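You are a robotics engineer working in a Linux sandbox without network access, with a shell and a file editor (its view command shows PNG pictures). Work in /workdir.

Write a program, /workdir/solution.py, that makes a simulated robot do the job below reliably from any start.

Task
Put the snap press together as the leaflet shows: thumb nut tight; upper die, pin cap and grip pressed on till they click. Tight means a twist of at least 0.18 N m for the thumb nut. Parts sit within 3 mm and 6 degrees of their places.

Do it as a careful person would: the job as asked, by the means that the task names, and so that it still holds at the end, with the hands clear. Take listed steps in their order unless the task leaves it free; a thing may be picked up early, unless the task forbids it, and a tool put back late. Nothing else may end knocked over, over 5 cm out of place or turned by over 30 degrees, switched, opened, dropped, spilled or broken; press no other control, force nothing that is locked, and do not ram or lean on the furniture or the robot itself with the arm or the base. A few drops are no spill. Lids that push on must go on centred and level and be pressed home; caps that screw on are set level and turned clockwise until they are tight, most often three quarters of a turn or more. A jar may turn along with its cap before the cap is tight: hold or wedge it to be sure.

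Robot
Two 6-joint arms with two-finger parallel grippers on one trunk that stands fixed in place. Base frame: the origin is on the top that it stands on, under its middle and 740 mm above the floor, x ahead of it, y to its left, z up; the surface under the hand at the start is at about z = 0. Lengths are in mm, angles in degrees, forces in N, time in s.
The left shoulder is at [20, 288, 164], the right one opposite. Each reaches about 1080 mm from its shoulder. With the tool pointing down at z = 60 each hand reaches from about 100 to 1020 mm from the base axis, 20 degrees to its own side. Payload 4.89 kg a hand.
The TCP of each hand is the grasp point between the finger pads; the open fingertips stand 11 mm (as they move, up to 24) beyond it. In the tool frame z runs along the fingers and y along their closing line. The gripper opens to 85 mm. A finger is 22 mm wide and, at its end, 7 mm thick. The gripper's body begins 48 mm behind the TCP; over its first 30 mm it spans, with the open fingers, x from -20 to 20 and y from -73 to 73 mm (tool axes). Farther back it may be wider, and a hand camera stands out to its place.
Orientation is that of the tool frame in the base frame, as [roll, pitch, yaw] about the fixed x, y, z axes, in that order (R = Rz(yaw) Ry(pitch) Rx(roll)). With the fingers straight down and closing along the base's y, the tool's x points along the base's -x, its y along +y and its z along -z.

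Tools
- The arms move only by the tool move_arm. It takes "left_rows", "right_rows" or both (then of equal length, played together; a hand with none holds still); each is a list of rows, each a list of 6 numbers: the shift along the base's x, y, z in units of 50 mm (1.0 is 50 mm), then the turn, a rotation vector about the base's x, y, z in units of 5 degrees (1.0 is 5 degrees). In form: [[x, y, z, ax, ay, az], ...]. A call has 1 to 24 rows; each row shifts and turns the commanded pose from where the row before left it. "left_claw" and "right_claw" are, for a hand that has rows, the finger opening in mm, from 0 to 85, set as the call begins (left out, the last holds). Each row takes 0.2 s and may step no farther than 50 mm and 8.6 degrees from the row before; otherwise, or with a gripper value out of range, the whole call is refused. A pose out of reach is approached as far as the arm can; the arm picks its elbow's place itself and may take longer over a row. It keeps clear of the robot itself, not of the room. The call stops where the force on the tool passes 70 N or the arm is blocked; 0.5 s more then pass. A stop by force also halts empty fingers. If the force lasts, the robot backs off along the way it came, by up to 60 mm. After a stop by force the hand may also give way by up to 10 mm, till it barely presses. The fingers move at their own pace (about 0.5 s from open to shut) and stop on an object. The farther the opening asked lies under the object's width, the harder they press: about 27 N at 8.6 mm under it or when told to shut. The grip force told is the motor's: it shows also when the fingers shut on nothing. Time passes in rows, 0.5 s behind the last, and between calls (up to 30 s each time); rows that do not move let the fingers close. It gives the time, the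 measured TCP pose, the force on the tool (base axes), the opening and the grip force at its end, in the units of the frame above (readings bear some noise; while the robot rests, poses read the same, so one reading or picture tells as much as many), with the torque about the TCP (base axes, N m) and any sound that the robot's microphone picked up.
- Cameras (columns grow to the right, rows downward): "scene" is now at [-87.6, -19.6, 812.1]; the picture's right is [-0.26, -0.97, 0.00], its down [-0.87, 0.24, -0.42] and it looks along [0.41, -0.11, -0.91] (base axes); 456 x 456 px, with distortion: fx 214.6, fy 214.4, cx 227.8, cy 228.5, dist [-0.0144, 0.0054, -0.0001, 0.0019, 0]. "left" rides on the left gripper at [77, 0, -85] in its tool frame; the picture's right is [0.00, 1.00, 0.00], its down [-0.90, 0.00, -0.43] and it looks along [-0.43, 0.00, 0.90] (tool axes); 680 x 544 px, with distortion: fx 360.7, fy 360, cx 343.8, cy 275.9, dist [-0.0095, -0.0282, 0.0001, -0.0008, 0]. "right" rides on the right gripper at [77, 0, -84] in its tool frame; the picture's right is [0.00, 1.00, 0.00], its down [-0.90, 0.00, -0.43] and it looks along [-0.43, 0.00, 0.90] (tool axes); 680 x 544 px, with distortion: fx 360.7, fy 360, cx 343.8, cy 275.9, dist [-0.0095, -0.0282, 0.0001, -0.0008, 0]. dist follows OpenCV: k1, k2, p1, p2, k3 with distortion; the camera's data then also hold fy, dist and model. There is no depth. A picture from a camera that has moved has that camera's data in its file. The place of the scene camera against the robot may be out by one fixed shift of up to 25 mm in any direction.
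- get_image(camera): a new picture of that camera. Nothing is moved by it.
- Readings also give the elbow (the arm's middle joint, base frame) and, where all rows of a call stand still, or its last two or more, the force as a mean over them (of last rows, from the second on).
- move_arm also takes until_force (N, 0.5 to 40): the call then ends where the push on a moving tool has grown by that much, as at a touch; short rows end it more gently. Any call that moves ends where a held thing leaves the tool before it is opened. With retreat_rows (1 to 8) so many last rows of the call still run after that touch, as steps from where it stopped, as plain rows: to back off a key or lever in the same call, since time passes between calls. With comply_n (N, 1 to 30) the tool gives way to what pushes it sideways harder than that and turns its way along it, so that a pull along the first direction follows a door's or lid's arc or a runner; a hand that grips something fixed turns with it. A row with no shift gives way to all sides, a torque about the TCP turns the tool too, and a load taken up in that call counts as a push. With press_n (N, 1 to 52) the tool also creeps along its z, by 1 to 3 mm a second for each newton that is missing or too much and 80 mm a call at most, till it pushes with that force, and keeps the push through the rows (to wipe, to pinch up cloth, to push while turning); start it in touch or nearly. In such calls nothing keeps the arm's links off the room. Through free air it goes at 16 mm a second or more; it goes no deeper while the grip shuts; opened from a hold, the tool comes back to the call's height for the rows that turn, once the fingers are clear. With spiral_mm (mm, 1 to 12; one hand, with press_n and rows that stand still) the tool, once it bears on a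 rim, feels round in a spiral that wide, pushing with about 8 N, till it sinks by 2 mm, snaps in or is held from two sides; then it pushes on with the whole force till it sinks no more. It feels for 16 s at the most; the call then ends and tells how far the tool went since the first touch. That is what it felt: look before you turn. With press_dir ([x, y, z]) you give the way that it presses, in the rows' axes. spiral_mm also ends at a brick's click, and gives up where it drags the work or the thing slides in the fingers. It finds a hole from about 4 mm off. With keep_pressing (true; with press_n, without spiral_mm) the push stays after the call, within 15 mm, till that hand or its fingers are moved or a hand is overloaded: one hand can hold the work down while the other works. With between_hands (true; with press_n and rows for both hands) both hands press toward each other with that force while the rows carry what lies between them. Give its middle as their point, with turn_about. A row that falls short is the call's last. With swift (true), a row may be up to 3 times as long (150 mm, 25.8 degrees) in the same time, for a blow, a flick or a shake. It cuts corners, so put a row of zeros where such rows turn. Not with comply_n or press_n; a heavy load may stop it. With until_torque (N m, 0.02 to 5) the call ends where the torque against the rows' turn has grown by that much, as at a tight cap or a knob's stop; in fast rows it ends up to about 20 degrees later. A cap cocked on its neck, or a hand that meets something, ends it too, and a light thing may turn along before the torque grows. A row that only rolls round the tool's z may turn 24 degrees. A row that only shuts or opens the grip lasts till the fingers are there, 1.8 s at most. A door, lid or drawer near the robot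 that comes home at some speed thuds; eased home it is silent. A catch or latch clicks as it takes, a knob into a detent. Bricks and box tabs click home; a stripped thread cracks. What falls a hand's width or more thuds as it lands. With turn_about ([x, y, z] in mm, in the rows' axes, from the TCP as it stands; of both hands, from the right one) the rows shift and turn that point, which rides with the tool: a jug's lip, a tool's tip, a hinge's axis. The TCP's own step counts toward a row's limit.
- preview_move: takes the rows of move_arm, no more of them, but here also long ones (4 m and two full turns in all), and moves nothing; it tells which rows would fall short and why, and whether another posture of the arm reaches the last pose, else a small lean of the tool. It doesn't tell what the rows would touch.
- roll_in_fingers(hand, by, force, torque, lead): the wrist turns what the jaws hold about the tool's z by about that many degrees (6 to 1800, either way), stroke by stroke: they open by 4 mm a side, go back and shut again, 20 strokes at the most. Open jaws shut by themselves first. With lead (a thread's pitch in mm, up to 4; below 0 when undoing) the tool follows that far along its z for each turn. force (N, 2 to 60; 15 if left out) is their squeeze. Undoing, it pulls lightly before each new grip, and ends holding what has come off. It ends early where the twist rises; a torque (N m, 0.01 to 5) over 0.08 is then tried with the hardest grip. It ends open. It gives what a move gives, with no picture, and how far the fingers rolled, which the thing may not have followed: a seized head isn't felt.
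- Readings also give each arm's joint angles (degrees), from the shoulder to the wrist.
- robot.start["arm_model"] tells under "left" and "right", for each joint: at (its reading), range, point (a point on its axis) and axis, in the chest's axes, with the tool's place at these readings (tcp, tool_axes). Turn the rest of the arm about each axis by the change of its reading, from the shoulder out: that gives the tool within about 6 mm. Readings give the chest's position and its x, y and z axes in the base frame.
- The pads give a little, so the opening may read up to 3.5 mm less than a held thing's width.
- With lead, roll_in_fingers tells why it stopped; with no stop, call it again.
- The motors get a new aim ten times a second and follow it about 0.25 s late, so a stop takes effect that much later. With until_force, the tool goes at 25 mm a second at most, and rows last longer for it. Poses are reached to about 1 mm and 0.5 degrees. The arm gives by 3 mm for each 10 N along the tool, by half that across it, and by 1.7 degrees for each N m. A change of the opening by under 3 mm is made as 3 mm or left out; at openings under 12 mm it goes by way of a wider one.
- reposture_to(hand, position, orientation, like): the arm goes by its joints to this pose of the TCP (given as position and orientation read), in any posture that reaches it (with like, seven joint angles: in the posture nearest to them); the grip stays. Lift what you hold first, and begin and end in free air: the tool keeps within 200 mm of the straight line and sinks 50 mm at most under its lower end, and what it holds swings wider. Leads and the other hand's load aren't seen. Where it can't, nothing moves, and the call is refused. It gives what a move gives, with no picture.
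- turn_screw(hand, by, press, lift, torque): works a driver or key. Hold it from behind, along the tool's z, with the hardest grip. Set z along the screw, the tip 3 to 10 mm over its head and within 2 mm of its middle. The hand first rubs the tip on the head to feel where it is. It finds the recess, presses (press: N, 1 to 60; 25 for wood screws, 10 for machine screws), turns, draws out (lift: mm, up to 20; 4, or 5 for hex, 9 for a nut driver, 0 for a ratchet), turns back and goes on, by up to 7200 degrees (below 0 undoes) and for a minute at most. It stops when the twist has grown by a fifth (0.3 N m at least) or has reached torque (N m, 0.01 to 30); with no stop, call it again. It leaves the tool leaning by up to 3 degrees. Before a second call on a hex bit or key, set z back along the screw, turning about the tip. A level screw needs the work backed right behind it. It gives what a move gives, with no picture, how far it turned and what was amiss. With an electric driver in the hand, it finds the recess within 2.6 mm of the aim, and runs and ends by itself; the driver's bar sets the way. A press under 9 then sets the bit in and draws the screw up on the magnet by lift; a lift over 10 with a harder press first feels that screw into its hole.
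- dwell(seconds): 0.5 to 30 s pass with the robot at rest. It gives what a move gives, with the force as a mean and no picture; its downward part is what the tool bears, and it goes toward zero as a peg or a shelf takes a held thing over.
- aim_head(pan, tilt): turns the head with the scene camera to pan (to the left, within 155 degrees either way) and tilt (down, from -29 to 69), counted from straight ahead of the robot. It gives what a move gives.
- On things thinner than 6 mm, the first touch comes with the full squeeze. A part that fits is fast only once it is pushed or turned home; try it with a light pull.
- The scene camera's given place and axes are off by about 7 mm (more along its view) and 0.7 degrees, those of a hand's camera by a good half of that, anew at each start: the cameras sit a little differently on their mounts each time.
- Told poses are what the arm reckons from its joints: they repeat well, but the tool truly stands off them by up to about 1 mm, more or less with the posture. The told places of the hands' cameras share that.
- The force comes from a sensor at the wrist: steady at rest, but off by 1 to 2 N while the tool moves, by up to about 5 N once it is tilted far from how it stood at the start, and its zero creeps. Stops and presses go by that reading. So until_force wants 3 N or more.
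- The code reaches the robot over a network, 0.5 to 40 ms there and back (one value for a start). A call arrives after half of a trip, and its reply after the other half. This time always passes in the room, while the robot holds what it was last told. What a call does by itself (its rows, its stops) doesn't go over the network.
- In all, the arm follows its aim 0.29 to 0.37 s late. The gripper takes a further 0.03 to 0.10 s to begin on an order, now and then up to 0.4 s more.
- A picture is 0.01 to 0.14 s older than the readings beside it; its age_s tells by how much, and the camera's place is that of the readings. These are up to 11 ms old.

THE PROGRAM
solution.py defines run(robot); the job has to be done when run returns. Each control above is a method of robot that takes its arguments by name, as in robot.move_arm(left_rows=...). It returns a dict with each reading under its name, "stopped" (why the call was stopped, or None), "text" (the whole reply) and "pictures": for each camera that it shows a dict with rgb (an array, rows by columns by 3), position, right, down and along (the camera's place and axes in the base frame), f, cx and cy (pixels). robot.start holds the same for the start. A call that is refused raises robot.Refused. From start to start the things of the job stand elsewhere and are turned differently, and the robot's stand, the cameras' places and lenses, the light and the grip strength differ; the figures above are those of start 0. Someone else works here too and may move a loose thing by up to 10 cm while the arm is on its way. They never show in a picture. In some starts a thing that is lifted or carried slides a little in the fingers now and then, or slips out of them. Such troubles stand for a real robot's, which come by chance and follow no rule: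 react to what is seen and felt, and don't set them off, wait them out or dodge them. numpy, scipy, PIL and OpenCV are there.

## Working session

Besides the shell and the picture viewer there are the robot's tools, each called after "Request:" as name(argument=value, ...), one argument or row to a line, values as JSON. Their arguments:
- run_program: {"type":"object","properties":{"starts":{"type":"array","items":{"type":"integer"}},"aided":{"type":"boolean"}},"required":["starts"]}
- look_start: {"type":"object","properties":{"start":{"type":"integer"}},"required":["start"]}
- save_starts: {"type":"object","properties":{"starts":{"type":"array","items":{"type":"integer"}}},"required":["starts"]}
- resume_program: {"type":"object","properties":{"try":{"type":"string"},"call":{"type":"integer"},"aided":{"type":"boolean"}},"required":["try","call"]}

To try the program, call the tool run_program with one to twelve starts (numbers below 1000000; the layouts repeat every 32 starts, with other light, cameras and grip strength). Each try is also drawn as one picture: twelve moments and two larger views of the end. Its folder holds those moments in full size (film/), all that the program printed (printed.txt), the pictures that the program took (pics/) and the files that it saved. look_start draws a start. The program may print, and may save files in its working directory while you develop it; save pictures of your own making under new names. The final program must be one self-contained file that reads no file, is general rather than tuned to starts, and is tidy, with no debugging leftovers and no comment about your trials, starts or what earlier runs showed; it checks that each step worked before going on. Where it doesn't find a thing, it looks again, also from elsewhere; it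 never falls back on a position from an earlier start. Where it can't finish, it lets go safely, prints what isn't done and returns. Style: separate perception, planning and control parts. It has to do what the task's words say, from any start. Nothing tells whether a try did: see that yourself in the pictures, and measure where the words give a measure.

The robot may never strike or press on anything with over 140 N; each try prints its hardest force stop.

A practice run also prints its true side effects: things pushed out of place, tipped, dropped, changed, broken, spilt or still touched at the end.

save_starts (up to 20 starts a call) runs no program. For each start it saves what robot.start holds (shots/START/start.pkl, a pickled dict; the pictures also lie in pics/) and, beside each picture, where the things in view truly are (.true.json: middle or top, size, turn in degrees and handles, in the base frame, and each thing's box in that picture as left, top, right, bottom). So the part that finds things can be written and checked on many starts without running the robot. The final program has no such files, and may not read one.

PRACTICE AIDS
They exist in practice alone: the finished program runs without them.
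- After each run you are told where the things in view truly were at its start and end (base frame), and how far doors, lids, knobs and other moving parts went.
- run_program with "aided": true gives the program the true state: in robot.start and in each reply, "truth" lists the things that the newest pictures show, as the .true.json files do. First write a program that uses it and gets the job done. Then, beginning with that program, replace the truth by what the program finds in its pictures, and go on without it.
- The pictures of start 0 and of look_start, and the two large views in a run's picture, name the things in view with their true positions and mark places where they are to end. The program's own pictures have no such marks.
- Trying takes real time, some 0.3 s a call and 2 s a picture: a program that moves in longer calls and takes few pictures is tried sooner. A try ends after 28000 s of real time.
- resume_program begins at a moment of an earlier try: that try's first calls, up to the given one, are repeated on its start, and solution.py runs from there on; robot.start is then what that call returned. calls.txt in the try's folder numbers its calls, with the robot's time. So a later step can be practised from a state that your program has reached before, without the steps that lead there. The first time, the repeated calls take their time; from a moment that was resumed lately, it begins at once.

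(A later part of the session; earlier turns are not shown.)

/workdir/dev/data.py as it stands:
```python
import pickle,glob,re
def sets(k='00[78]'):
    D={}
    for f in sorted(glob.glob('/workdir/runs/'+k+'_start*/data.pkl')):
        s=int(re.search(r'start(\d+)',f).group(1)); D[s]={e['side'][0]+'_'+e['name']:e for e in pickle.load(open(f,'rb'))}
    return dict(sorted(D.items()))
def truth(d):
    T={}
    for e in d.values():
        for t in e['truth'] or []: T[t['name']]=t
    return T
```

```bash
cd /workdir; cat src/f_workshop.py src/b_models.py
```

```text
# =============================================================================
# The job
# =============================================================================

FOUND = 0.42
PRESS_SHARPNESS = 0.3
LEAFLET_ZONE = Box((455, 800), (-700, 400), (0, 290)).solid
UNSEEN = LEAFLET_ZONE + Box((120, 460), (-700, 700), (0, 110)).solid


class Workshop:
    """What is known of the bench, and the two hands that look at it and move over it."""

    def __init__(self, robot):
        readings = dict(robot.start)
        self.hands = {side: Hand(robot, side, readings) for side in SIDES}
        self.things = {}
        self.mounted = ["press board"]
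        self.clutter = UNSEEN

    @property
    def known(self):
        for hand in self.hands.values():
            if hand.load:
                hand.load.pose = hand.pose @ hand.held
        return list(self.things.values())

    @property
    def press(self):
        return self.things["press"]

    @property
    def boards(self):
        return [self.things[name] for name in ("small board", "lever board") if name in self.things]

    @property
    def bench_ends(self):
        return BENCH_ENDS.solids.moved(shift(0, self.press.pose[1, 3], 0))

    def move_press(self, pose):
        """Notes a new pose of the press, and with it of all that is mounted on it."""
        move = pose @ inverse(self.press.pose)
        for name in ["press", *self.mounted]:
            self.things[name].pose = move @ self.things[name].pose

    def other(self, hand):
        return next(other for other in self.hands.values() if other is not hand)

    def nearest_hand(self, point):
        return self.hands["left" if point[1] > self.press.pose[1, 3] else "right"]

    def obstacles(self, *without):
        return ROOM.solids + self.clutter + solids_of(thing for thing in self.known if thing not in without)

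    def space(self, hand, opening=None):
        other = self.other(hand)
        obstacles = self.obstacles(hand.load) + arm_solids(other.side, other.pose, other.opening)
        load = placed(hand.held, hand.load.model.balls) if hand.load else Shape.balls
        return Space(hand.side, obstacles, hand.opening if opening is None else opening, load=load)

    # --- Moving

    def withdraw(self, hand):
        """Takes a hand straight out into free air."""
        out = self.space(hand).way_out(hand.pose)
        if out is None:
            out = shift(0, 0, 20) @ hand.pose @ shift(0, 0, -30)
        if not np.allclose(out, hand.pose):
            hand.aim = hand.pose
            hand.line(out, 8)

    def park(self, hand):
        place = self.press.pose[:3, 3] + (0, 450 * SIDES[hand.side], 350)
        self.travel(hand, shift(*place) @ leaning(180, 0), give_way=False)

    def travel(self, hand, goal, claw=None, give_way=True):
        """Takes a hand to a pose, or to the free air straight before it; the other hand may have to give way."""
        self.withdraw(hand)
        other, opening, route = self.other(hand), hand.opening if claw is None else claw, None
        beside = Space(hand.side, arm_solids(other.side, other.pose, other.opening), opening)
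        end, joints = self.space(hand, opening).way_out(goal), arm_joints(hand.side, goal, LIMP)
        if end is not None and joints is not None and beside.gap(joints) > 4:
            route = self.space(hand, max(hand.opening, opening)).route(hand.pose, end)
        if route is not None:
            hand.follow(route, claw)
        elif give_way:
            self.park(other)
            self.travel(hand, goal, claw, give_way=False)
        else:
            raise Trouble(f"the {hand.side} arm finds no free way")

    # --- Looking

    def look(self, hand):
        picture = hand.picture()
        grippers = [Thing(each.side, hand_model(round(each.opening), each is not hand), each.pose)
                    for each in self.hands.values()]
        return View(picture, hand.camera, grippers, Thing("pads", pad_model(hand.opening), hand.pose))

    def look_from(self, hand, choices, keep_off=Solids()):
        """A view from the first of these tool poses that the hand can get to, in a list."""
        space = self.space(hand, FULL_OPENING)
        for pose in itertools.islice(filter(Space(hand.side, space.obstacles + keep_off, FULL_OPENING).admits,
                                            choices), 4):
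            route = space.route(hand.pose, pose)
            if route is not None:
                hand.follow(route, FULL_OPENING)
                return [self.look(hand)]
        return []

    def look_towards(self, hand, target, distance, heading, tilt):
        """A view of a place from about this distance and direction, in a list."""
        self.withdraw(hand)
        changes = sorted(itertools.product((0, 40), (0, -15, 15, -30, 30), (0, -10, 10)), key=np.linalg.norm)
        return self.look_from(hand, (viewpoint(target, *np.add((distance, heading, tilt), change))
                                     for change in changes))

    def look_at(self, hand, thing, eyes=(), distances=(170, 230), tilts=(40, 25), keep_off=Solids()):
        """The view of a thing that adds most to those from these places, in a list."""
        self.withdraw(hand)
        other = self.other(hand)
        blockers = (solids_of(each for each in self.known if each.name != thing.name).grown(-1) + self.clutter
                    + arm_solids(other.side, other.pose, other.opening))
        return self.look_from(hand, viewpoints(hand.side, hand.pose, thing, blockers, eyes, distances, tilts), keep_off)

    def sweep(self, hand):
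        """Views of the hand's half of the bench."""
        side = SIDES[hand.side]
        target = self.press.pose[:3, 3] + (0, 280 * side, 10)
        self.park(self.other(hand))
        return self.look_towards(hand, target, 330, 0, 30) + self.look_towards(hand, target, 330, 90 * side, 25)

    def circle(self, hand):
        """Views of the press from three sides."""
        target = self.press.pose[:3, 3] + 100 * UP
        return [view for distance, heading, tilt in ((270, 20, 20), (250, 80, 50), (250, 140, 35))
                for view in self.look_towards(hand, target, distance, -heading * SIDES[hand.side], tilt)]

    def add(self, name, model, views, region, upright_only=False, merit=FOUND):
        """Searches views for a thing, and keeps it if it is found."""
        results = search(Thing(name, model, SAME), views, self.known, region, upright_only)
        if results and results[0][0] > merit:
            self.things[name] = results[0][1]
        return name in self.things

    def find_press(self):
        views = []
        for ahead, aside, tilt in ((330, 240, 0), (300, 170, 15), (380, 280, 0)):
            for side, hand in self.hands.items():
                views += self.look_towards(hand, (ahead, aside * SIDES[side], 0), 440, 0, tilt)
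            if self.add("press", PRESS, views, ((200, 480), (-300, 300), (PRESS.centre[2],) * 2), True):
                self.things["press board"] = Thing("press board", PRESS_BOARD, self.press.pose)
                return views
        raise Trouble("the press is not to be seen")

    def survey(self):
        """Finds the press, learns how the cameras sit, and takes stock of the bench."""
        for hand in self.hands.values():
            hand.line(shift(0, 0, 350 - hand.pose[2, 3]) @ hand.pose, 40)
        views, close = self.find_press(), []
        self.clutter += self.bench_ends
        for hand in self.hands.values():
            views += self.sweep(hand)
            close += self.circle(hand)
        calibrate(self.press, close, self.known)
        self.things["press board"].pose = self.press.pose
        for view in views:
            view.refresh()
        self.take_stock(views + close)

    def look_round(self):
        """Looks anew at the press and the bench with the hands that are free."""
        free = [hand for hand in self.hands.values() if not hand.load]
        views, close = [], []
        for hand in free:
            views += self.sweep(hand)
            close += self.circle(hand)
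        self.track_press(close, free[0])
        if len(free) == 2:
            self.take_stock(views + close)

    def take_stock(self, views):
        """Finds the leaflet, the boards, the loose parts and what else is in the way."""
        middle = self.press.pose[1, 3]
        at_home = [name for name in HOMES if name not in self.mounted and (
            name not in self.things or any(self.things[name].is_near(home, 5, 10) for home in self.homes(name)))]
        for name, model, ahead in (("leaflet", LEAFLET, (450, 650)), ("small board", SMALL_BOARD, (220, 460)),
                                   ("lever board", LEVER_BOARD, (220, 460))):
            self.add(name, model, views, (ahead, (middle - 420, middle + 420), (model.centre[2],) * 2), True, 0.55)
        self.things.update({name: Thing(name, MODELS[name], home) for name in at_home for home in self.homes(name)})
        for name in sorted(PARTS, key=lambda name: -MODELS[name].radius):
            if name not in self.mounted and not (name in at_home and name in self.things):
                self.add(name, MODELS[name], views, ((150, 490), (middle - 500, middle + 450), (8, 44)), merit=0.3)
        self.clutter = self.bench_ends + heaps(views, self.known)
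        if "leaflet" not in self.things:
            self.clutter += LEAFLET_ZONE

    def track_press(self, views, hand):
        """Corrects the pose of the press as the arm of the first view reckons; if it is gone, this hand seeks it."""
        press = self.press.at(shift(*self.press.pose[:2, 3], 0) @ turn(0, 0, rotation_vector(self.press.pose)[2]))
        seen = sightings(press, views, self.known)
        fit(seen, [(press, (3, 3, 0.7, 0.1, 0.1, 1.5))] + [(view, BETWEEN_ARMS) for view in views[1:]],
            (10, 6, 4, 3, 2))
        if sharpness(seen) > PRESS_SHARPNESS:
            self.move_press(press.pose)
            return
        x, y, z = press.centre
        views = [view for heading in (0, -60 * SIDES[hand.side])
                 for view in self.look_towards(hand, (x, y, z), 400, heading, 25)]
        others = [thing for thing in self.known if thing.name not in self.mounted]
        for merit, found in search(press, views, others, ((x - 130, x + 130), (y - 130, y + 130), (z, z)), True)[:1]:
            if merit > FOUND:
                self.move_press(found.pose)
        raise Trouble("the press has been moved")

    def guesses(self, name, views):
        """Yields places to look for a part at: where it was, round about in these views, then anywhere."""
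        thing, middle = Thing(name, MODELS[name], SAME), self.press.pose[1, 3]
        if name in self.things:
            thing = self.things.pop(name)
            yield thing
            x, y, _ = thing.centre
            around = (x - 130, x + 130), (y - 130, y + 130), (8, 44)
            yield from distinct(search(thing, views, self.known, around), 1)
        first = self.nearest_hand(thing.centre)
        views = []
        for hand in (first, self.other(first)):
            views += self.sweep(hand) + self.circle(hand)
            yield from distinct(search(thing, views, self.known, ((0, 720), (middle - 640, middle + 640), (8, 44))), 2)

    def homes(self, name):
        """The pose of a part on its board, in a list, if it has a place there."""
        board, home = HOMES.get(name, (None, None))
        return [self.things[board].pose @ home] if board in self.things else []

    def locate(self, name):
        """Finds a loose part afresh from close by; gives the views that show it."""
        seen = []
        for guess in self.guesses(name, seen):
            for _ in range(2):
                views = self.close_ups(guess)
                seen += views
                if len(views) < 2:
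                    break
                region = [(middle - reach, middle + reach) for middle, reach in zip(guess.centre, (20, 20, 12))]
                merit, guess = search(guess, views, self.known, region, tried=[guess.pose, *self.homes(name)])[0]
                if merit > FOUND:
                    self.things[name] = guess
                    return views
                if merit < 0.3:
                    break
        raise Trouble(f"the {name} is not to be found")

    def close_ups(self, guess):
        """Two views of where a part is thought to be; they also correct the pose of the board that it is on."""
        self.things[guess.name], views = guess, []
        first = self.nearest_hand(guess.centre)
        for hand in (first, first, self.other(first), self.other(first)):
            if len(views) < 2:
                views += self.look_at(hand, guess, [view.eye for view in views],
                                      (170, 230) if guess.model.radius < 50 else (210, 260))
        for board in self.boards:
            if np.linalg.norm(board.centre - guess.centre) < board.model.radius + 30:
                fit(sightings(board, views, self.known), [(board, (1, 1, 0, 0, 0, 0.5))])
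        del self.things[guess.name]
        return views

# --- The press.  Its frame lies under the middle of its board: the threaded stud
# --- stands at -x, and the head reaches out to -y.

DIE_Y, POST_Y, STUD_X, DOWEL_X = -35.0, 5.0, -70.0, 60.0
PLATE_TOP, ANVIL_TOP, HEAD_TOP = 29.3, 43.0, 130.0
PIVOT = (0.0, 30.0, 180.6)
FORK_HALF = 15.4
BOARD_TOP = 8.0

PRESS = Model(
    Box((-35, 35), (-64, 86), (17.5, PLATE_TOP)),
    upright(0, DIE_Y, (100, HEAD_TOP), 18.95, 3), Ring((0, DIE_Y, HEAD_TOP), 11.8),
    Box((-13.6, 13.6), (-21, 13), (100, HEAD_TOP), 4, joined=("-y", "+y")),
    Box((-15, 15), (13, 50), (100, HEAD_TOP)),
    Box((-15, 15), (30, 68), (PLATE_TOP, HEAD_TOP)),
    Box((-15, 15), (68, 80), (PLATE_TOP, 95)),
    Box((-7.8, 7.8), (16, 42), (HEAD_TOP, 170)),
    *(Box((side * 7.8, side * FORK_HALF), (13.2, 46.8), (HEAD_TOP, 195.8), 3, joined=("-z",)) for side in (-1, 1)),
    *(Ring((side * FORK_HALF, *PIVOT[1:]), 4.55, (1, 0, 0)) for side in (-1, 1)),
    colour="green", twins=[(0, 0, 180)],
    trim=(upright(0, DIE_Y, (PLATE_TOP, ANVIL_TOP), 14.2, 3), Ring((0, DIE_Y, ANVIL_TOP), 5.4),
          *(upright(x, POST_Y, (17.5, PLATE_TOP), 11.3, 3) for x in (STUD_X, DOWEL_X)),
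          upright(STUD_X, POST_Y, (PLATE_TOP, 48), 3), upright(DOWEL_X, POST_Y, (PLATE_TOP, 45), 3)))

PRESS_BOARD = Model(Box((-95, 95), (-110, 110), (0, 17.5)), colour="brown")

SMALL_BOARD = Model(
    Box((-95, 95), (-85, 85), (0, 7.8), 8),
    Box((40, 80), (-75, 75), (7.8, 29.7), 8),
    *(upright(0, y, (7.8, 17.5), 6.7, 4) for y in (-45, 45)),
    colour="brown", twins=[(0, 0, 90), (0, 0, 180), (0, 0, 270)])

LEVER_BOARD = Model(
    Box((-109.7, 109.7), (-109.7, 109.7), (0, 7.8), 8),
    Box((-95, -65), (55, 85), (7.8, 29.7), 6),
    upright(-80, -70, (7.8, 29.5), 4.3, 4),
    *(Box((-25, 25), (y - 3.9, y + 3.9), (7.8, 17.7), 6) for y in (-45, 45)),
    *(Box((50, 100), (y - 4.8, y + 4.8), (7.8, 17.7), 6) for y in (-5, 85)),
    *(Box((x - 3, x + 3), (y - 4.8, y + 4.8), (17.7, 24)) for x in (64.5, 85.5) for y in (-5, 85)),
    colour="brown", twins=[(0, 0, 90), (0, 0, 180), (0, 0, 270)])

LEAFLET = Model(
    Box((0, 4), (-210, 210), (0, 297), 12, frame=shift(-96.5, 0, 0) @ turn(0, 27, 0)), colour="paper",
    trim=(Box((38, 96.5), (-210, 210), (0, 265)), Box((-25, 38), (-210, 210), (0, 135))))

# --- The parts.  Each goes to its seat along its own -z.  A turned part has its
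# --- origin in the middle of the end that goes first.

TANG = shift(0, -105, 0) @ turn(65, 0, 0)

MODELS = {
    "edge guide": Model(
        Box((-87, 76.8), (-14.85, 14.85), (0, 4.85), 4),
        Box((-39.7, 39.7), (-14.85, -11.3), (4.85, 20.75), 4, joined=("-z",)),
        *(Ring((x, 0, 4.85), 3.8) for x in (STUD_X, DOWEL_X)), twins=[(0, 0, 180)]),
    "thumb nut": Model(section((0, 4), 7.85, "a"), section((4, 15), 14.1), Ring((0, 0, 15), 3.1),
                       Ring((0, 0, 0), 3.1), twins=[(180, 0, 0)]),
    "lower die": Model(section((0, 11), 3.8, ""), section((11, 22), 9.5, "a"), section((22, 22.9), (9.5, 8.7), "b"),
                       colour="brass"),
    "guide bushing": Model(section((0, 2), (8.35, 10), "a"), section((2, 28), 10, "b"), section((28, 37), 15.35),
                           Ring((0, 0, 37), 12.6), Ring((0, 0, 0), 7.4), colour="brass"),
    "return spring": Model(section((0.8, 25.4), 10.2), colour="wire"),
    "ram": Model(section((0, 6), 3, ""), section((6, 79.8), 6.9, "a", 3), section((79.8, 88.4), 12.35),
                 upright(0, 0, (88.4, 90), 8)),
    "upper die": Model(section((0, 14), 6.95), section((14, 16), (6.95, 5.4), "b"), Ring((0, 0, 0), 4.2),
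                       colour="brass", twins=[(180, 0, 0)]),
    "press lever": Model(
        Box((-6.9, 6.9), (-105, 15), (-9.8, 9.8), 4),
        *(Ring((side * 6.9, 0, 0), 4.55, (1, 0, 0)) for side in (-1, 1)),
        colour="green", twins=[(0, 0, 180), (0, 180, 0), (180, 0, 0)],
        trim=(Rod(*carry(TANG, [(0, 0, 0), (0, 0, 9)]), 6.9, 3, "b"),
              Rod(*carry(TANG, [(0, 0, 9), (0, 0, 57)]), 5, 3, ""))),
    "pivot pin": Model(section((0, 2.5), (1.5, 2.6), ""), section((2.5, 8.2), 2.6, ""), section((8.2, 40), 3.9, "a"),
                       section((40, 51), 9.45, "a"), section((51, 51.9), (9.45, 8.6), "b")),
    "pin cap": Model(section((0, 12.5), 10), section((12.5, 14), (10, 8.5), "b"), Ring((0, 0, 0), 4.2),
                     colour="red", twins=[(180, 0, 0)]),
    "lever grip": Model(section((0, 4), (11.4, 10.35), "a"), section((4, 35), (10.35, 11.35), "", 3),
                        section((35, 66), (11.35, 12.35), "", 3), section((66, 72), (12.35, 9), "b"),
                        Ring((0, 0, 0), 6.2), twins=[(180, 0, 0)]),
}


@dataclass(frozen=True)
class Part:
    """How a part is handled.

    seat is its pose on its host, and lead how far before that it is still
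    clear of what takes it.  The fingers hold it on a stretch (span) of the z
    axis of the handle, closing along the handle's y on that width; slant is
    the best angle between them and the handle's -z.
    """
    host: str
    seat: np.ndarray
    lead: float
    span: tuple
    width: float
    slant: float
    handle: np.ndarray = field(default_factory=lambda: SAME)


PARTS = {
    "edge guide": Part("press", shift(0, POST_Y, 30), 24, (42, 68), 29.7, 70,
                       shift(0, 0, 2.4) @ turn(0, -90, 0)),
    "thumb nut": Part("press", shift(STUD_X, POST_Y, 35), 13, (4, 15), 28, 20),
    "lower die": Part("press", shift(0, DIE_Y, ANVIL_TOP - 11), 16, (11, 22), 19, 50),
    "guide bushing": Part("press", shift(0, DIE_Y, HEAD_TOP - 28), 33, (28, 37), 30.5, 0),
    "return spring": Part("guide bushing", shift(0, 0, 32), 10, (10, 25.4), 20.5, 0),
    "ram": Part("guide bushing", shift(0, 0, -22), 85, (80, 88), 25, 0),
    "upper die": Part("ram", shift(0, 0, 6) @ turn(180, 0, 0), 8.5, (0, 14), 14, 130),
    "press lever": Part("press", shift(*PIVOT), 31, (40, 75), 13.8, 90, turn(90, 0, 0) @ turn(0, 0, 90)),
    "pivot pin": Part("press", shift(*PIVOT) @ turn(0, -90, 0) @ shift(0, 0, FORK_HALF - 40), 45, (40, 51.5), 19, 40),
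    "pin cap": Part("pivot pin", shift(0, 0, 8.2) @ turn(180, 0, 0), 13, (2, 12.5), 20, 40),
    "lever grip": Part("press lever", TANG @ shift(0, 0, 9), 54, (25, 64), 23, 60),
}

# For each push fit, the thing and the point on it that the other hand holds against the push.
BACKS = {
    "upper die": ("ram", (0, 0, 90)),
    "pin cap": ("pivot pin", (0, 0, 52)),
    "lever grip": ("press", (0, 47, 186)),
}

THREAD_LENGTH = 5.5

# Where the boards keep the parts that they have a place for.
HOMES = {
    "lower die": ("small board", shift(60, -45, 19)),
    "ram": ("small board", shift(60, 45, 8)),
    "upper die": ("small board", shift(-60, -45, 24) @ turn(180, 0, 0)),
    "pivot pin": ("lever board", shift(-80, 70, 8.5)),
    "press lever": ("lever board", shift(75, 85, 28)),
}

# --- The robot.  The left arm is the mirror image of the right one.

SIDES = {"left": 1, "right": -1}
MIRROR = np.diag([1.0, -1, 1, 1])
SHOULDER = np.array([60.0, -420, 164])
UPPER_ARM, FOREARM, WRIST_OFFSET, WRIST_LINK, TOOL_LENGTH = 425.0, 392.0, 134.0, 100.0, 242.0
JOINT_RANGE = np.array([[-160, 160], [-90, 108], [6, 160], [-62, 268], [14, 166], [-170, 170]], float)
CAMERA_PLACE = np.array([77.0, 0, -85])
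FULL_OPENING = 85.0

ROOM = Model(
    Box((-400, 1000), (-1000, 1000), (-100, 0)),
    Box((735, 1000), (-1000, 1000), (0, 1000)),
    Box((200, 1000), (-1000, 1000), (730, 1000)),
    upright(0, 0, (0, 150), 62), Rod((0, 0, 100), (-60, 0, 900), 35),
    *(upright(SHOULDER[0], side * SHOULDER[1], (0, 235), 75) for side in (-1, 1)))

# What stands at the two ends of the bench, in whose middle the press is.
BENCH_ENDS = Model(Box((-500, 700), (-1200, -650), (0, 1000)), Box((-130, 700), (655, 1200), (0, 1000)))


def fingertip(opening):
    """How far the fingertips stand beyond the TCP: they swing forward as they shut."""
    return math.sqrt(57.5 ** 2 - (opening / 2 - 5.7) ** 2) - 33.5


@functools.lru_cache(maxsize=None)
def hand_model(opening, with_camera=True):
    """The gripper in the tool frame, at an opening in whole mm."""
    tip, half = fingertip(opening), opening / 2
    swing = math.radians(46 * (1 - opening / FULL_OPENING) - 7)
    shapes = [Link((0, 0, -150), (0, 0, -128), 39), Rod((0, 0, -115), (0, 0, -102), 39),
              Box((-20, 20), (-38, 38), (-103, -62), grid=20),
              Box((-58, -32), (-20, 20), (-120, -82), grid=13)]
    if with_camera:
        shapes += [Box((-14, 14), (-16, 16), (-28, 0), frame=shift(74, 0, -87) @ turn(0, -25.5, 0), grid=14),
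                   Link((38, 0, -122), (66, 0, -108), 10)]
    for side in (-1, 1):
        knuckle = (side * (30.6 + 31.7 * math.cos(swing)), -83.5 + 31.7 * math.sin(swing))
        heel = (side * (half + 25.5), tip - 51)
        shapes += [Box((-11, 11), (side * half, side * (half + 7.5)), (tip - 37.5, tip), grid=7.5),
                   Box((-9, 9), (side * (half + 7.5), side * (half + 13.5)), (tip - 40, tip - 4), grid=9)]
        for x in (-1, 1):
            shapes += [Link((x * 7, *knuckle), (x * 7, *heel), 8),
                       Link((x * 12.5, side * 13.2, -77.5), (x * 8, side * (half + 7.6), tip - 44.5), 7.5)]
    return Model(*shapes)


def pad_model(opening):
    """The sharp edges of the finger pads that the hand's own camera sees."""
    tip, lines = fingertip(opening) - 0.8, []
    for side in (-1, 1):
        face, seam, back = (side * (opening / 2 + depth) for depth in (0, 1.25, 6.5))
        lines += [Line((11, seam, tip - 36), (11, seam, tip - 5), 2),
                  Line((11, back, tip - 36), (11, back, tip - 5), 2),
                  Line((11, seam, tip - 37.5), (11, back, tip - 37.5), 1),
                  Line((-11, face, tip - 36), (-11, face, tip - 5), 2),
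                  Line((-7, face, tip), (7, face, tip), 2),
                  Line((10, seam, tip - 1.2), (10, back, tip - 1.2), 1)]
    return Model(*lines)


def arm_chain(side, joints):
    """The tool pose at these joint angles, and the links as (end, end, radius)."""
    pan, lift, elbow, pitch, yaw, roll = np.radians(joints)
    ahead = np.array([math.cos(pan), math.sin(pan), 0])
    across = np.array([-ahead[1], ahead[0], 0])

    def along(angle):
        return ahead * math.sin(angle) + UP * math.cos(angle)

    bend = SHOULDER + UPPER_ARM * along(lift)
    wrist = bend + FOREARM * along(lift + elbow)
    link = along(lift + elbow - pitch + math.pi / 2)
    centre = wrist + WRIST_OFFSET * across + WRIST_LINK * link
    z = along(lift + elbow - pitch + math.pi) * math.sin(yaw) + across * math.cos(yaw)
    x = -link * math.cos(roll) - cross(z, link) * math.sin(roll)
    pose = np.eye(4)
    pose[:3] = np.column_stack([x, cross(z, x), z, centre + TOOL_LENGTH * z])
    links = [(SHOULDER + 138 * across, bend + 138 * across, 62), (bend + 138 * across, bend, 62),
             (bend + 7 * across, wrist + 7 * across, 48), (wrist - 10 * across, wrist + 134 * across, 50),
             (centre - 120 * link, centre + 10 * link, 50), (centre - 20 * z, centre + 80 * z, 48)]
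    if side == "left":
        flip = MIRROR[:3, :3]
        return MIRROR @ pose @ MIRROR, [(flip @ a, flip @ b, radius) for a, b, radius in links]
    return pose, links


def arm_joints(side, pose, slack=0.0):
    """The elbow-up joint angles that reach a tool pose, or None."""
    if side == "left":
        pose = MIRROR @ pose @ MIRROR
    x, z = pose[:3, 0], pose[:3, 2]
    centre = pose[:3, 3] - TOOL_LENGTH * z - SHOULDER
    reach = math.hypot(centre[0], centre[1])
    if reach < WRIST_OFFSET + 30 - slack:
        return None
    pan = math.atan2(centre[1], centre[0]) - math.asin(WRIST_OFFSET / reach)
    ahead = np.array([math.cos(pan), math.sin(pan), 0])
    across = np.array([-ahead[1], ahead[0], 0])
    slope = math.atan2(z @ ahead, z[2]) % (2 * math.pi) - math.pi / 2
    link = ahead * math.sin(slope) + UP * math.cos(slope)
    wrist = centre - WRIST_OFFSET * across - WRIST_LINK * link
    cosine = (wrist @ wrist - UPPER_ARM ** 2 - FOREARM ** 2) / (2 * UPPER_ARM * FOREARM)
    if abs(cosine) > 1:
        return None
    elbow = math.acos(cosine)
    lift = math.atan2(wrist @ ahead, wrist[2]) - math.atan2(FOREARM * math.sin(elbow), UPPER_ARM + FOREARM * cosine)
    joints = np.degrees([pan, lift, elbow, lift + elbow + math.pi / 2 - slope,
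                         math.acos(np.clip(z @ across, -1, 1)), math.atan2(-x @ cross(z, link), -x @ link)])
    within = np.all(joints >= JOINT_RANGE[:, 0] - slack) and np.all(joints <= JOINT_RANGE[:, 1] + slack)
    return joints if within else None
```

```bash
cd /workdir; cat src/c_perception.py; cat dev/lib.py
```

```text
# =============================================================================
# Perception
# =============================================================================

def ramp(values, zero, one):
    return np.clip((values - zero) / (one - zero), 0, 1)


def disc(width):
    return cv2.getStructuringElement(cv2.MORPH_ELLIPSE, (width, width))


def likeness_of(colour, red, blue, image):
    """How much each pixel looks like a colour, from its log(R / G) and log(B / G)."""
    if colour == "green":
        return ramp(red, -0.05, -0.2) * ramp(blue, 0.0, -0.1)
    if colour == "red":
        return ramp(red + blue, 0.3, 0.42)
    if colour == "brown":
        return ramp(red + blue / 2, 0.03, 0.08) * ramp(red + blue, 0.26, 0.18)
    if colour == "bench":
        return ramp(red + blue / 2, 0.08, 0.04) * ramp(red - blue, 0.14, 0.26) * ramp(red + blue, -0.4, -0.28)
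    if colour == "brass":
        brass = ramp(red + blue, -0.25, -0.45) * ramp(red, -0.1, 0.0)
        glare = ramp(image[..., 1], 0.8, 0.92) * cv2.dilate(brass, disc(17))
        return np.maximum(brass, glare)
    grey = ramp(red - blue, 0.32, 0.14) * ramp(red, -0.2, -0.1)
    if colour == "paper":
        bright = ramp(image[..., 1] / np.percentile(image[..., 1], 90), 0.66, 0.76).astype(np.float32)
        return cv2.morphologyEx(grey * bright, cv2.MORPH_CLOSE, np.ones((41, 41)))
    if colour == "wire":
        shade = np.log(image[..., 1] + 0.05)
        streaks = cv2.blur(np.abs(shade - cv2.medianBlur(shade, 5)), (5, 5))
        streaks = ramp(cv2.morphologyEx(streaks, cv2.MORPH_CLOSE, disc(5)), 0.012, 0.03)
        return np.maximum(streaks, grey * 0.5) * cv2.dilate(ramp(red - blue, 0.4, 0.25), disc(5))
    return grey


BENCH = (120, 620), (-680, 680)
FLOOR = Box((-400, 1000), (-1000, 1000), (-100, -3)).solid
BENCH_TINT = np.array([0.13, -0.27])


class Thing:
    """A rigid thing of the scene at the pose where it is believed to be."""

    def __init__(self, name, model, pose):
        self.name, self.model, self.pose = name, model, pose

    @property
    def solids(self):
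        return self.model.solids.moved(self.pose)

    @property
    def centre(self):
        return carry(self.pose, self.model.centre)

    @property
    def middle(self):
        """Its own axes, set at its centre."""
        return self.pose @ shift(*self.model.centre)

    @property
    def balls(self):
        return placed(self.pose, self.model.balls)

    @property
    def is_level(self):
        """Whether its z stands upright or lies flat."""
        return not 0.01 < abs(self.pose[2, 2]) < 0.99995

    def is_near(self, pose, distance, angle):
        axes = (2,) if self.model.is_round else (0, 2)
        return (np.linalg.norm(self.centre - self.at(pose).centre) < distance
                and all(angle_between(self.pose[:3, axis], pose[:3, axis]) < angle for axis in axes))

    def at(self, pose):
        return Thing(self.name, self.model, pose)

    def about_centre(self, move):
        return self.at(self.middle @ move @ shift(*-self.model.centre))


class Camera:
    """What is learnt about a camera: how it sits against its told pose, and its colour cast."""

    def __init__(self):
        self.pose, self.cast = SAME, None

    def balance(self, tints):
        """Takes the cast from the bench, which fills most of the camera's first picture."""
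        if self.cast is None:
            offsets = tints.reshape(-1, 2)[::7] - BENCH_TINT
            counts, *bins = np.histogram2d(*offsets.T, bins=25, range=[(-0.125, 0.125)] * 2)
            peak = np.unravel_index(cv2.GaussianBlur(counts, (0, 0), 1.5).argmax(), counts.shape)
            self.cast = np.array([edges[k] + 0.005 for edges, k in zip(bins, peak)], np.float32)
        return tints - self.cast


def paint(hulls, corner, size):
    """The mask of these convex patches in a window of a picture."""
    mask = np.zeros(size[::-1], np.uint8)
    for pixels in hulls:
        cv2.fillConvexPoly(mask, cv2.convexHull(np.round((pixels - corner) * 8).astype(np.int32)), 1, shift=3)
    return mask


class Lens:
    """Where a camera stands and how it projects; hands are the grippers as they stood."""

    def __init__(self, picture, frame, hands):
        self.frame, self.hands = frame, hands
        self.hand_solids = Solids.union([hand.solids for hand in hands]).grown(1.5)
        self.focal = np.array([picture["f"], picture.get("fy", picture["f"])])
        self.middle = np.array([picture["cx"], picture["cy"]])
        self.distortion = picture.get("dist", np.zeros(5))
        self.size = np.array(picture["rgb"].shape[1::-1])

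    @property
    def eye(self):
        return self.frame[:3, 3]

    def project(self, points):
        local = carry(inverse(self.frame), points)
        flat = local[..., :2] / np.maximum(local[..., 2:], 1)
        square = np.minimum((flat ** 2).sum(-1, keepdims=True), 2)
        k1, k2, p1, p2, k3 = self.distortion
        skew = np.array([p2, p1])
        scale = 1 + square * (k1 + square * (k2 + square * k3)) + 2 * (flat @ skew)[..., None]
        return np.clip((flat * scale + square * skew) * self.focal + self.middle, -9000, 9000)

    def frames(self, pixels, border=4):
        return ((pixels > border) & (pixels < self.size - 1 - border)).all(-1)

    def hulls(self, thing):
        """The thing's pieces that lie ahead of the camera, as pixels."""
        pieces = (carry(thing.pose, corners) for corners in thing.model.hulls)
        return [self.project(piece) for piece in pieces if ((piece - self.eye) @ self.frame[:3, 2]).min() > 3]

    def silhouette(self, things):
        return paint([hull for thing in things for hull in self.hulls(thing)], (0, 0), self.size)

    def outline(self, thing, others):
        """Points, pixels and pixel normals of the edges of a thing that can be seen."""
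        edges = thing.model.outline(carry(inverse(thing.pose), self.eye))
        points = carry(thing.pose, edges[:, :3])
        pixels = self.project(points)
        blockers = (others.grown(-1) + self.hand_solids).in_line(thing.centre, self.eye, thing.model.radius)
        seen = self.frames(pixels) & ~blockers.hide(points, self.eye)
        points, pixels = points[seen], pixels[seen]
        tangents = unit(self.project(points + 0.2 * edges[seen, 3:] @ thing.pose[:3, :3].T) - pixels)
        return points, pixels, tangents[:, ::-1] * (-1, 1)


def sample(image, pixels):
    pixels = pixels.astype(np.float32)
    return cv2.remap(image, pixels[..., 0], pixels[..., 1], cv2.INTER_CUBIC if image.ndim == 3 else cv2.INTER_LINEAR,
                     borderMode=cv2.BORDER_REPLICATE)


class View(Lens):
    """A picture; pose is the small error with which the arm held the camera for it."""

    def __init__(self, picture, camera, hands, pads):
        self.pads = pads
        self.told = shift(*picture["position"])
        self.told[:3, :3] = Rotation.from_matrix(
            np.column_stack([picture[axis] for axis in ("right", "down", "along")])).as_matrix()
        self.camera, self.pose = camera, SAME
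        super().__init__(picture, None, hands)
        self.refresh()
        self.image = cv2.GaussianBlur(picture["rgb"].astype(np.float32) / 255, (0, 0), 0.7)
        logs = np.log(cv2.GaussianBlur(self.image, (0, 0), 0.7) + 0.025)
        self.tints = camera.balance(logs[..., ::2] - logs[..., 1:2])
        self._likeness = {}

    def covered(self):
        """The pixels that the robot's hands take up."""
        return self.silhouette(self.hands)

    def refresh(self):
        self.frame = self.told @ self.camera.pose @ self.pose

    def likeness(self, colour):
        if colour not in self._likeness:
            self._likeness[colour] = likeness_of(colour, self.tints[..., 0], self.tints[..., 1], self.image)
        return self._likeness[colour]

    def cross_sections(self, thing, pixels, normals, steps):
        """Along each normal: how strong an edge there is, and how the thing's colour ends there."""
        tangents = normals[:, ::-1] * (-1, 1)
        lines = pixels[:, None] + normals[:, None] * steps[:, None]
        shades = sum(sample(self.image, lines + aside * tangents[:, None]) for aside in (-1.2, 0, 1.2)) / 3
        slopes = np.linalg.norm(np.gradient(shades, steps, axis=1), axis=2)
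        slopes /= np.sqrt(shades.mean((1, 2)) + 0.02)[:, None]
        inside = sample(self.silhouette([thing]), pixels[:, None] + normals[:, None] * np.array([[-2.0], [2.0]]))
        outward = inside[:, :1].astype(float) - inside[:, 1:]
        width = round(4 / (steps[1] - steps[0]))
        kernel = np.r_[np.ones(width), 0, -np.ones(width)][None] / width
        fall = cv2.filter2D(sample(self.likeness(thing.model.colour), lines), -1, kernel,
                            borderType=cv2.BORDER_REPLICATE)
        return slopes, fall * outward

    def match(self, thing, pixels, normals, reach):
        """How far along each normal the edge really lies, and how much to trust that."""
        steps = np.arange(-reach - 4, reach + 4.1, 0.5)
        slopes, fall = self.cross_sections(thing, pixels, normals, steps)
        peaks = (slopes >= np.roll(slopes, 1, 1)) & (slopes > np.roll(slopes, -1, 1)) & (np.abs(steps) <= reach)
        quality = peaks * slopes / (slopes + 0.08) * np.maximum(0.5 + fall, 0.1)
        best = np.clip((quality * np.exp(-(steps / reach) ** 2)).argmax(1), 1, len(steps) - 2)
        rows = np.arange(len(best))
        before, top, after = (slopes[rows, best + k] for k in (-1, 0, 1))
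        fine = np.clip((before - after) / np.minimum(2 * (before - 2 * top + after), -1e-9), -0.5, 0.5)
        return steps[best] + 0.5 * fine, quality[rows, best] * (top > 0.025)


SLACK = (0.5, 0.5, 0.5, 0.08, 0.08, 0.08)
BETWEEN_ARMS = (1, 1, 1, 0.12, 0.12, 0.12)
ON_BENCH = (10, 10, 0, 0, 0, 10)
IN_FINGERS = (3, 0.25, 3, 0.5, 6, 0.5)


def solids_of(things):
    return Solids.union([thing.solids for thing in things])


def sightings(thing, views, known):
    """What a fit of a thing rests on: each view, with the solids that may hide the thing in it."""
    others = solids_of(other for other in known if other.name != thing.name)
    return [(view, thing, others) for view in views]


def fit(seen, freedoms, reaches=(6, 4, 3, 2, 2)):
    """Adjusts poses so that the edges of the things seen fall on the edges in the pictures.

    A freedom is (owner, spreads) or (owner, spreads, frame): the owner's pose may
    shift along and turn about the frame's axes by about so much.  Owners are
    things, cameras or views.
    """
    owners = [freedom[0] for freedom in freedoms]
    frames = [freedom[2] if len(freedom) > 2 else freedom[0].middle if isinstance(freedom[0], Thing) else None
              for freedom in freedoms]
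    firsts = [owner.pose for owner in owners]
    firmness = 1 / np.maximum(np.concatenate([freedom[1] for freedom in freedoms]), 1e-4) ** 2
    change = np.zeros(6 * len(owners))
    for reach in reaches:
        equations = []
        for view, thing, others in seen:
            points, pixels, normals = view.outline(thing, others)
            if len(points) < 4:
                continue
            local = carry(inverse(view.frame), points)
            sideways = normals * view.focal / local[:, 2:]
            pull = np.column_stack([sideways, -(sideways * local[:, :2]).sum(1) / local[:, 2]]) @ view.frame[:3, :3].T
            rates = np.zeros((len(points), len(change)))
            for k, owner in enumerate(owners):
                if owner in (thing, view, view.camera):
                    frame, sign = (frames[k], 1) if owner is thing else (view.frame, -1)
                    origin = carry(frame, change[6 * k:6 * k + 3] * (owner is thing))
                    twist = np.radians(np.cross(points - origin, pull))
                    rates[:, 6 * k:6 * k + 6] = sign * np.hstack([pull @ frame[:3, :3], twist @ frame[:3, :3]])
            equations.append((rates, *view.match(thing, pixels, normals, reach)))
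        if not equations:
            return
        rates, offsets, trust = (np.concatenate(part) for part in zip(*equations))
        step = np.zeros_like(change)
        for width in (reach, reach / 2, reach / 3, reach / 3):
            weights = trust / (1 + ((offsets - rates @ step) / width) ** 2) ** 2 / max(1, reach / 3) ** 2
            step = np.linalg.solve(rates.T @ (rates * weights[:, None]) + np.diag(firmness),
                                   rates.T @ (weights * offsets) - firmness * change)
        change += step
        for owner, frame, first, amounts in zip(owners, frames, firsts, change.reshape(-1, 6)):
            move = shift(*amounts[:3]) @ turn(*amounts[3:])
            owner.pose = first @ move if frame is None else frame @ move @ inverse(frame) @ first
        for view, _, _ in seen:
            view.refresh()


def sharpness(seen):
    """From 0 to 1, how well the pictures bear out the edges of the things seen."""
    grades = []
    for view, thing, others in seen:
        _, pixels, normals = view.outline(thing, others)
        if len(pixels) >= 4:
            steps = np.arange(-5, 5.1, 0.5)
            slopes, _ = view.cross_sections(thing, pixels, normals, steps)
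            close = slopes[:, np.abs(steps) <= 0.6].max(1)
            beside = np.median(slopes[:, np.abs(steps) > 1.6], axis=1)
            grades += list(np.clip((close - beside) / (close + 0.04), 0, 1))
    return sum(grades) / (len(grades) + 5)


def calibrate(press, views, known):
    """Learns the pose of the press and how the cameras sit, from the press and the finger pads."""
    seen = sightings(press, views, known)
    cameras = list(dict.fromkeys(view.camera for view in views))
    freedoms = [(press, (5, 5, 0, 0, 0, 3))] + [(camera, (3, 3, 7, 0.4, 0.4, 0.4)) for camera in cameras]
    fit(seen, freedoms, (16, 12, 8, 6, 4, 3))
    fingers = [copy.copy(view) for view in views]
    for view in fingers:
        view.hand_solids = Solids()
    fit(seen + [(view, view.pads, Solids()) for view in fingers],
        freedoms + [(view, SLACK) for view in views], (6, 4, 3, 2, 2, 2))
    return min(sharpness([sighting]) for sighting in seen)


def follow_up(thing, views, known):
    """Corrects the pose of a thing that lies still by the last of these views; tells whether it is there."""
    lean = 0.2 if thing.is_level and abs(thing.pose[2, 2]) > 0.5 else 2
    spreads = (2, 2, 1, lean, lean, 0 if thing.model.is_round else 2)
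    fit(sightings(thing, views, known), [(thing, spreads)] + [(view, SLACK) for view in views[:-1]])
    return sharpness(sightings(thing, views[-1:], known)) > 0.25


def slid(thing, pinch, views, known):
    """The pose of a held thing, which may have slid and turned between the pads, about their pinch."""
    def tried(x, z, angle):
        guess = thing.at(pinch @ shift(x, 0, z) @ turn(0, angle, 0) @ inverse(pinch) @ thing.pose)
        seen = sightings(guess, views, known)
        fit(seen, [(guess, IN_FINGERS, pinch)], (8, 6, 4, 3, 2))
        return sharpness(seen), guess.pose

    grade, pose = tried(0, 0, 0)
    if grade < 0.5:
        (best, found), = by_score(itertools.starmap(tried, itertools.product((-6, 0, 6), (-6, 0, 6), (-16, 0, 16))), 1)
        if best > max(grade + 0.07, 0.35):
            return found
    return pose


class Patches:
    """The patches of one colour in a view that no known thing accounts for."""

    def __init__(self, view, colour, known):
        taken = view.silhouette([thing for thing in known if (thing.model.colour == "brown") == (colour == "brown")])
        self.view = view
        self.open = 1 - cv2.dilate(taken | view.covered, disc(5)).astype(np.float32)
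        self.map = cv2.morphologyEx(view.likeness(colour), cv2.MORPH_CLOSE, disc(3)) * self.open

    def shows(self, points):
        pixels = self.view.project(points)
        return self.view.frames(pixels) & (sample(self.view.covered, pixels) == 0)

    def blobs(self, points, girth):
        """How much the points lie in the middle of a patch about so thick."""
        widths = girth * self.view.focal[0] / np.linalg.norm(points - self.view.eye, axis=-1)
        sizes = np.round(np.log(widths) / 0.3)
        pixels, shown, scores = self.view.project(points), self.shows(points), np.zeros(widths.shape)
        for size in np.unique(sizes[shown]):
            inner, outer = (cv2.blur(self.map, (round(math.exp(0.3 * size) * times) | 1,) * 2) for times in (0.8, 2.2))
            scores += (shown & (sizes == size)) * sample(inner - outer, pixels)
        return scores

    def overlap(self, thing):
        """The areas that the thing's silhouette and the patches there have in common, and in all."""
        hulls = self.view.hulls(thing)
        pixels = np.vstack(hulls or [np.full((1, 2), -99)])
        border = int(np.clip(0.15 * np.ptp(pixels, axis=0).min(), 6, 40))
        low = np.clip(pixels.min(0) - border - 2, 0, self.view.size).astype(int)
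        high = np.clip(pixels.max(0) + border + 2, 0, self.view.size).astype(int)
        if (high <= low).any():
            return 0, 0
        window = np.s_[low[1]:high[1], low[0]:high[0]]
        mask = paint(hulls, low, high - low)
        rim = cv2.dilate(mask, np.ones((2 * border + 1,) * 2, np.uint8)) - mask
        return ((self.map[window] * mask).sum(),
                ((0.2 + 0.8 * self.open[window]) * mask + self.map[window] * rim).sum())


def overlap(thing, patches):
    common, either = np.sum([patch.overlap(thing) for patch in patches], axis=0)
    return common / (either + 1)


def climb(thing, patches, spreads):
    """Shifts and turns a thing, as far as its spreads let it, to where it overlaps best."""
    best = overlap(thing, patches)
    moves = [move for move, free in zip(np.diag([thing.model.radius / 12 + 1.5] * 3 + [9] * 3), spreads) if free]
    for scale, move, sign in itertools.product((1, 0.4), moves * 2, (1, -1)):
        step = shift(*sign * scale * move[:3]) @ turn(*sign * scale * move[3:])
        for _ in range(8):
            moved = thing.about_centre(step)
            score = overlap(moved, patches)
            if score <= best:
                break
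            thing, best = moved, score
    return best, thing


def spots(patches, girth, region, count):
    """Places in a region (three spans) where the views agree on a patch about so thick."""
    step = max(3.0, girth / 8)
    grid = np.stack(np.meshgrid(spread(*region[0], step), spread(*region[1], step), spread(*region[2], 2 * step)), -1)
    grid = grid.reshape(len(grid), -1, 3)
    seen = sum((patch.shows(grid) for patch in patches), np.zeros(grid.shape[:2]))
    scores = sum(patch.blobs(grid, girth) for patch in patches) / (seen + 1.0) * (seen >= min(2, len(patches)))
    scores, grid, found = scores[scores > 0.04], grid[scores > 0.04], []
    while len(found) < count and len(scores):
        found.append(grid[scores.argmax()])
        apart = np.linalg.norm((grid - found[-1])[:, :2], axis=1) > girth * 0.45
        scores, grid = scores[apart], grid[apart]
    return found


def likely_turns(model, upright_only):
    if upright_only:
        return [turn(0, 0, yaw) for yaw in (range(-30, 31, 10) if model is LEAFLET else range(0, 360, 15))]
    if model.is_round:
        return [turn(0, 0, yaw) @ turn(0, tilt, 0) for tilt, step in
                ((0, 360), (25, 60), (50, 30), (75, 22), (90, 22), (105, 22), (130, 45), (180, 360))
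                for yaw in range(0, 360, step)]
    return [turn(0, 0, yaw) @ turn(*lean) for yaw in range(0, 180, 10)
            for lean in ((0, 0, 0), (30, 0, 0), (-30, 0, 0), (90, 0, 0), (0, 90, 0))]


def by_score(entries, count):
    return sorted(entries, key=lambda entry: -entry[0])[:count]


def search(thing, views, known, region, upright_only=False, tried=()):
    """Looks for a thing in a region; gives (merit, thing) for the best poses, the best first.

    Poses to be tried besides may be given.  A merit runs from 0 to 1.
    """
    model, known = thing.model, [other for other in known if other.name != thing.name]
    spreads = ON_BENCH if upright_only else (10, 10, 10, 20, 20, 0 if model.is_round else 20)
    patches = [Patches(view, model.colour, known) for view in views]
    blockers = solids_of(known).grown(-3)

    def witnesses(point):
        clear = [patch for patch in patches if patch.shows(point[None, None]).all()
                 and (upright_only or not blockers.hide(point[None] + 5 * UP, patch.view.eye).all())]
        return sorted(clear, key=lambda patch: np.linalg.norm(patch.view.eye - point))[:4] or patches

    rough = []
    for spot in spots(patches, model.girth, region, 16 if np.ptp(region[0]) > 99 and not upright_only else 8):
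        near = witnesses(spot)
        guesses = (thing.at(shift(*spot) @ turned @ shift(*-model.centre))
                   for turned in likely_turns(model, upright_only))
        rough += by_score(((overlap(guess, near), guess, near) for guess in guesses), 6)
    climbed = by_score([(*climb(guess, near, spreads), near) for _, guess, near in by_score(rough, 14)], 8)
    if climbed and model.is_round:
        _, best, near = climbed[0]
        for axis in (UP, best.pose[:3, 2] * (1, 1, 0) + 1e-6):
            level = thing.at(shift(*best.centre) @ pointing(axis) @ shift(*-model.centre))
            climbed.append((*climb(level, near, spreads[:3]), near))
    results = []
    for _, guess, near in climbed + [(0, thing.at(pose), witnesses(thing.at(pose).centre)) for pose in tried]:
        for twin in map(guess.about_centre, model.twins):
            seen = sightings(twin, [patch.view for patch in near], known)
            stands = model.is_round and twin.is_level and abs(twin.pose[2, 2]) > 0.5
            fit(seen, [(twin, (10, 10, 10, 0, 0, 0) if stands else spreads)], (8, 5, 4, 3, 2))
            stayed = any(twin.is_near(pose, 5, 5) for pose in tried)
            sunk = 0 if upright_only or stayed else -(blockers + FLOOR).clearance(twin.balls, 0)
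            askew = 0.25 < abs(twin.pose[2, 2]) < 0.98
            merit = (overlap(twin, near) + 2 * sharpness(seen)) / 3
            results.append((merit - 0.02 * sunk - 0.03 * askew + 0.02 * stands + 0.04 * stayed, twin))
    return by_score(results, len(results))


def distinct(results, count):
    """The best of the results of a search that lie apart."""
    kept = []
    for merit, thing in results:
        if merit > 0.25 and all(np.linalg.norm(thing.centre - other.centre) > 30 for other in kept):
            kept.append(thing)
    return kept[:count]


def heaps(views, known):
    """Columns around what else lies on the bench: the places where no view shows the bare top."""
    cell = 12.0
    grid = np.stack(np.meshgrid(np.arange(*BENCH[0], cell), np.arange(*BENCH[1], cell), np.arange(6, 90, cell)), -1)
    strange, plain = 0, 0
    for view in views:
        pixels = view.project(grid.reshape(len(grid), -1, 3))
        tall = view.silhouette([thing for thing in known if thing.centre[2] > 80]) | view.covered
        shown = view.frames(pixels) & (sample(cv2.dilate(tall, disc(15)), pixels) == 0)
        usual = np.maximum(view.likeness("bench"), cv2.dilate(view.silhouette(known), disc(7)))
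        usual = sample(usual, pixels) > 0.5
        strange, plain = strange + (shown & ~usual), plain + (shown & usual)
    filled = ((strange >= 2) & (plain <= strange / 4)).reshape(grid.shape[:3])
    ground = cv2.morphologyEx(filled[..., 0].astype(np.uint8), cv2.MORPH_OPEN, np.ones((3, 3), np.uint8))
    heights = ground * np.cumprod(filled, axis=2).sum(2) * cell
    return Solids.union([Solids.one(shift(*grid[i, j, 0, :2], 0), (cell / 2, cell / 2, heights[i, j]), False)
                         for i, j in np.argwhere(heights)])
import glob,sys,time,pickle,re,os
sys.path.insert(0,'/workdir/dev')
_src=''.join(open(f).read() for f in sorted(glob.glob('/workdir/src/[a-z]_*.py')))
open('/tmp/all.py','w').write(_src)
exec(compile(_src,'/tmp/all.py','exec'))
from data import *
from PIL import Image
np.set_printoptions(precision=2,suppress=True,linewidth=160)
ALL={**MODELS,'press':PRESS,'press board':PRESS_BOARD,'small board':SMALL_BOARD,'lever board':LEVER_BOARD,'leaflet':LEAFLET}
def mkviews(d):
    cams={'left':Camera(),'right':Camera()}; V={}
    for n,e in d.items():
        v=View(e['picture'],cams[e['side']],[Thing('hand',hand_model(round(e['opening']),False),e['pose'])],Thing('pads',pad_model(e['opening']),e['pose'])); v.tool=e['pose']; v.name=n; v.opening=e['opening']; V[n]=v
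    return cams,V
def rundir(k): return glob.glob(f'/workdir/runs/{k}*')[0]
class Run:
    """shots of a dev run: view(n) and things(n)"""
    def __init__(s,k):
        s.dir=rundir(k); s.shots={e['n']:e for e in pickle.load(open(s.dir+'/shots.pkl','rb'))}
        s.cams={}
        for e in s.shots.values():
            c=s.cams.setdefault(e['side'],Camera()); c.pose=e['cam']; c.cast=e['cast']
        s.files={}
        for side in('left','right'):
            fs=sorted((f for f in glob.glob(s.dir+f'/pics/*_{side}.png')),key=lambda f:int(os.path.basename(f).split('_')[0]))
            ns=[n for n,e in s.shots.items() if e['side']==side]
            s.files.update(zip(ns,fs[len(fs)-len(ns):]))
    def view(s,n):
        e=s.shots[n]; pic=dict(e['picture'],rgb=np.array(Image.open(s.files[n]).convert('RGB')))
        p,o=e['hands'][e['side']]
        v=View(pic,s.cams[e['side']],[Thing(d,hand_model(round(q[1]),d!=e['side']),q[0]) for d,q in e['hands'].items()],Thing('pads',pad_model(o),p)); v.n=n; v.side=e['side']; v.tool=p; return v
    def things(s,n): return {k:Thing(k,ALL[k],p) for k,p in s.shots[n]['things'].items()}
    def truth(s,n): return {t['name']:t for t in s.shots[n]['truth'] or []}
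def six(p): return np.r_[p[:3,3],rotation_vector(p)]
def tile(v,things,others=None,size=300,pad=10,label='',focus=None):
    others=others or Solids(); P=[]
    for t in things: P.append(v.outline(t,Solids.union([others]+[o.solids for o in things if o is not t]))[1])
    uv=np.vstack(P); f=v.project(carry(focus.pose,np.vstack(focus.model.hulls))) if focus else uv
    if not len(f): return np.zeros((size,size,3),np.uint8)
    c=(f.min(0)+f.max(0))/2; S=size/((f.max(0)-f.min(0)).max()+2*pad)
    M=np.array([[S,0,size/2-S*c[0]],[0,S,size/2-S*c[1]]])
    im=cv2.warpAffine((255*np.clip(v.image,0,1)**.75).astype(np.uint8),M,(size,size),flags=cv2.INTER_CUBIC)
    for q in uv:
        x,y=np.round(M[:,:2]@q+M[:,2]).astype(int)
        if 0<x<size and 0<y<size: im[y-1:y+1,x-1:x+1]=(255,0,255)
    cv2.putText(im,label,(3,14),0,.45,(0,255,255)); return im
def sheet(ims,out,cols):
    ims=list(ims)
    while len(ims)%cols: ims.append(np.zeros_like(ims[0]))
    Image.fromarray(np.vstack([np.hstack(ims[i:i+cols]) for i in range(0,len(ims),cols)])).save(out)
def dsc(P): return f'h{math.degrees(math.atan2(P[1,2],P[0,2])):.0f} t{angle_between(P[:3,2],-UP):.0f} cam{"up" if P[2,0]>=0 else "dn"}'
class FakeHand:
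    def __init__(s,side,pose,opening): s.side,s.pose,s.opening,s.load,s.held=side,pose,opening,None,SAME
    def carrying(s,p): return p@inverse(s.held)
def shop_of(path,openings=(85,85)):
    st=pickle.load(open(path,'rb')); s=Workshop.__new__(Workshop)
    s.things={n:Thing(n,ALL[n],p) for n,p in st['things'].items()}; s.clutter=Solids(st['clutter']); vars(s).update(st['shop'])
    s.hands={}
    for (d,q),o in zip(st['hands'].items(),openings):
        h=s.hands[d]=FakeHand(d,q['aim'],o); h.held=q['held']; h.load=s.things.get(q['load'])
        if h.load: h.opening=PARTS[h.load.name].width
    j=Assembly(s); vars(j).update(st['job']); return j,s
def tune(build,params,name,pose,V,known,free=(2,2,0,0,0,0),steps=(.6,.3,.15),rounds=2):
    """coordinate search of model dims on mean fit residual"""
    def score(p):
        t=Thing(name,build(*p),pose)
        for v in V: v.pose=SAME; v.refresh()
        seen=sightings(t,V,known); fit(seen,[(t,free)]+[(v,(.3,.3,.3,.05,.05,.05)) for v in V],(3,2,2))
        tot=n=0
        for v,_,o in seen:
            _,px,nr=v.outline(t,o)
            if len(px)>3:
                off,q=v.match(t,px,nr,2.5); tot+=(q*np.exp(-(off/.7)**2)).sum(); n+=len(px)
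        return tot/n,t
    p=list(params); best,t=score(p)
    for st in steps:
        for k in list(range(len(p)))*rounds:
            for sg in(1,-1):
                q=list(p); q[k]+=sg*st; s,u=score(q)
                if s>best: best,p,t=s,q,u; break
    print(name,np.round(p,2),round(best,3),six(t.pose)); return t
```

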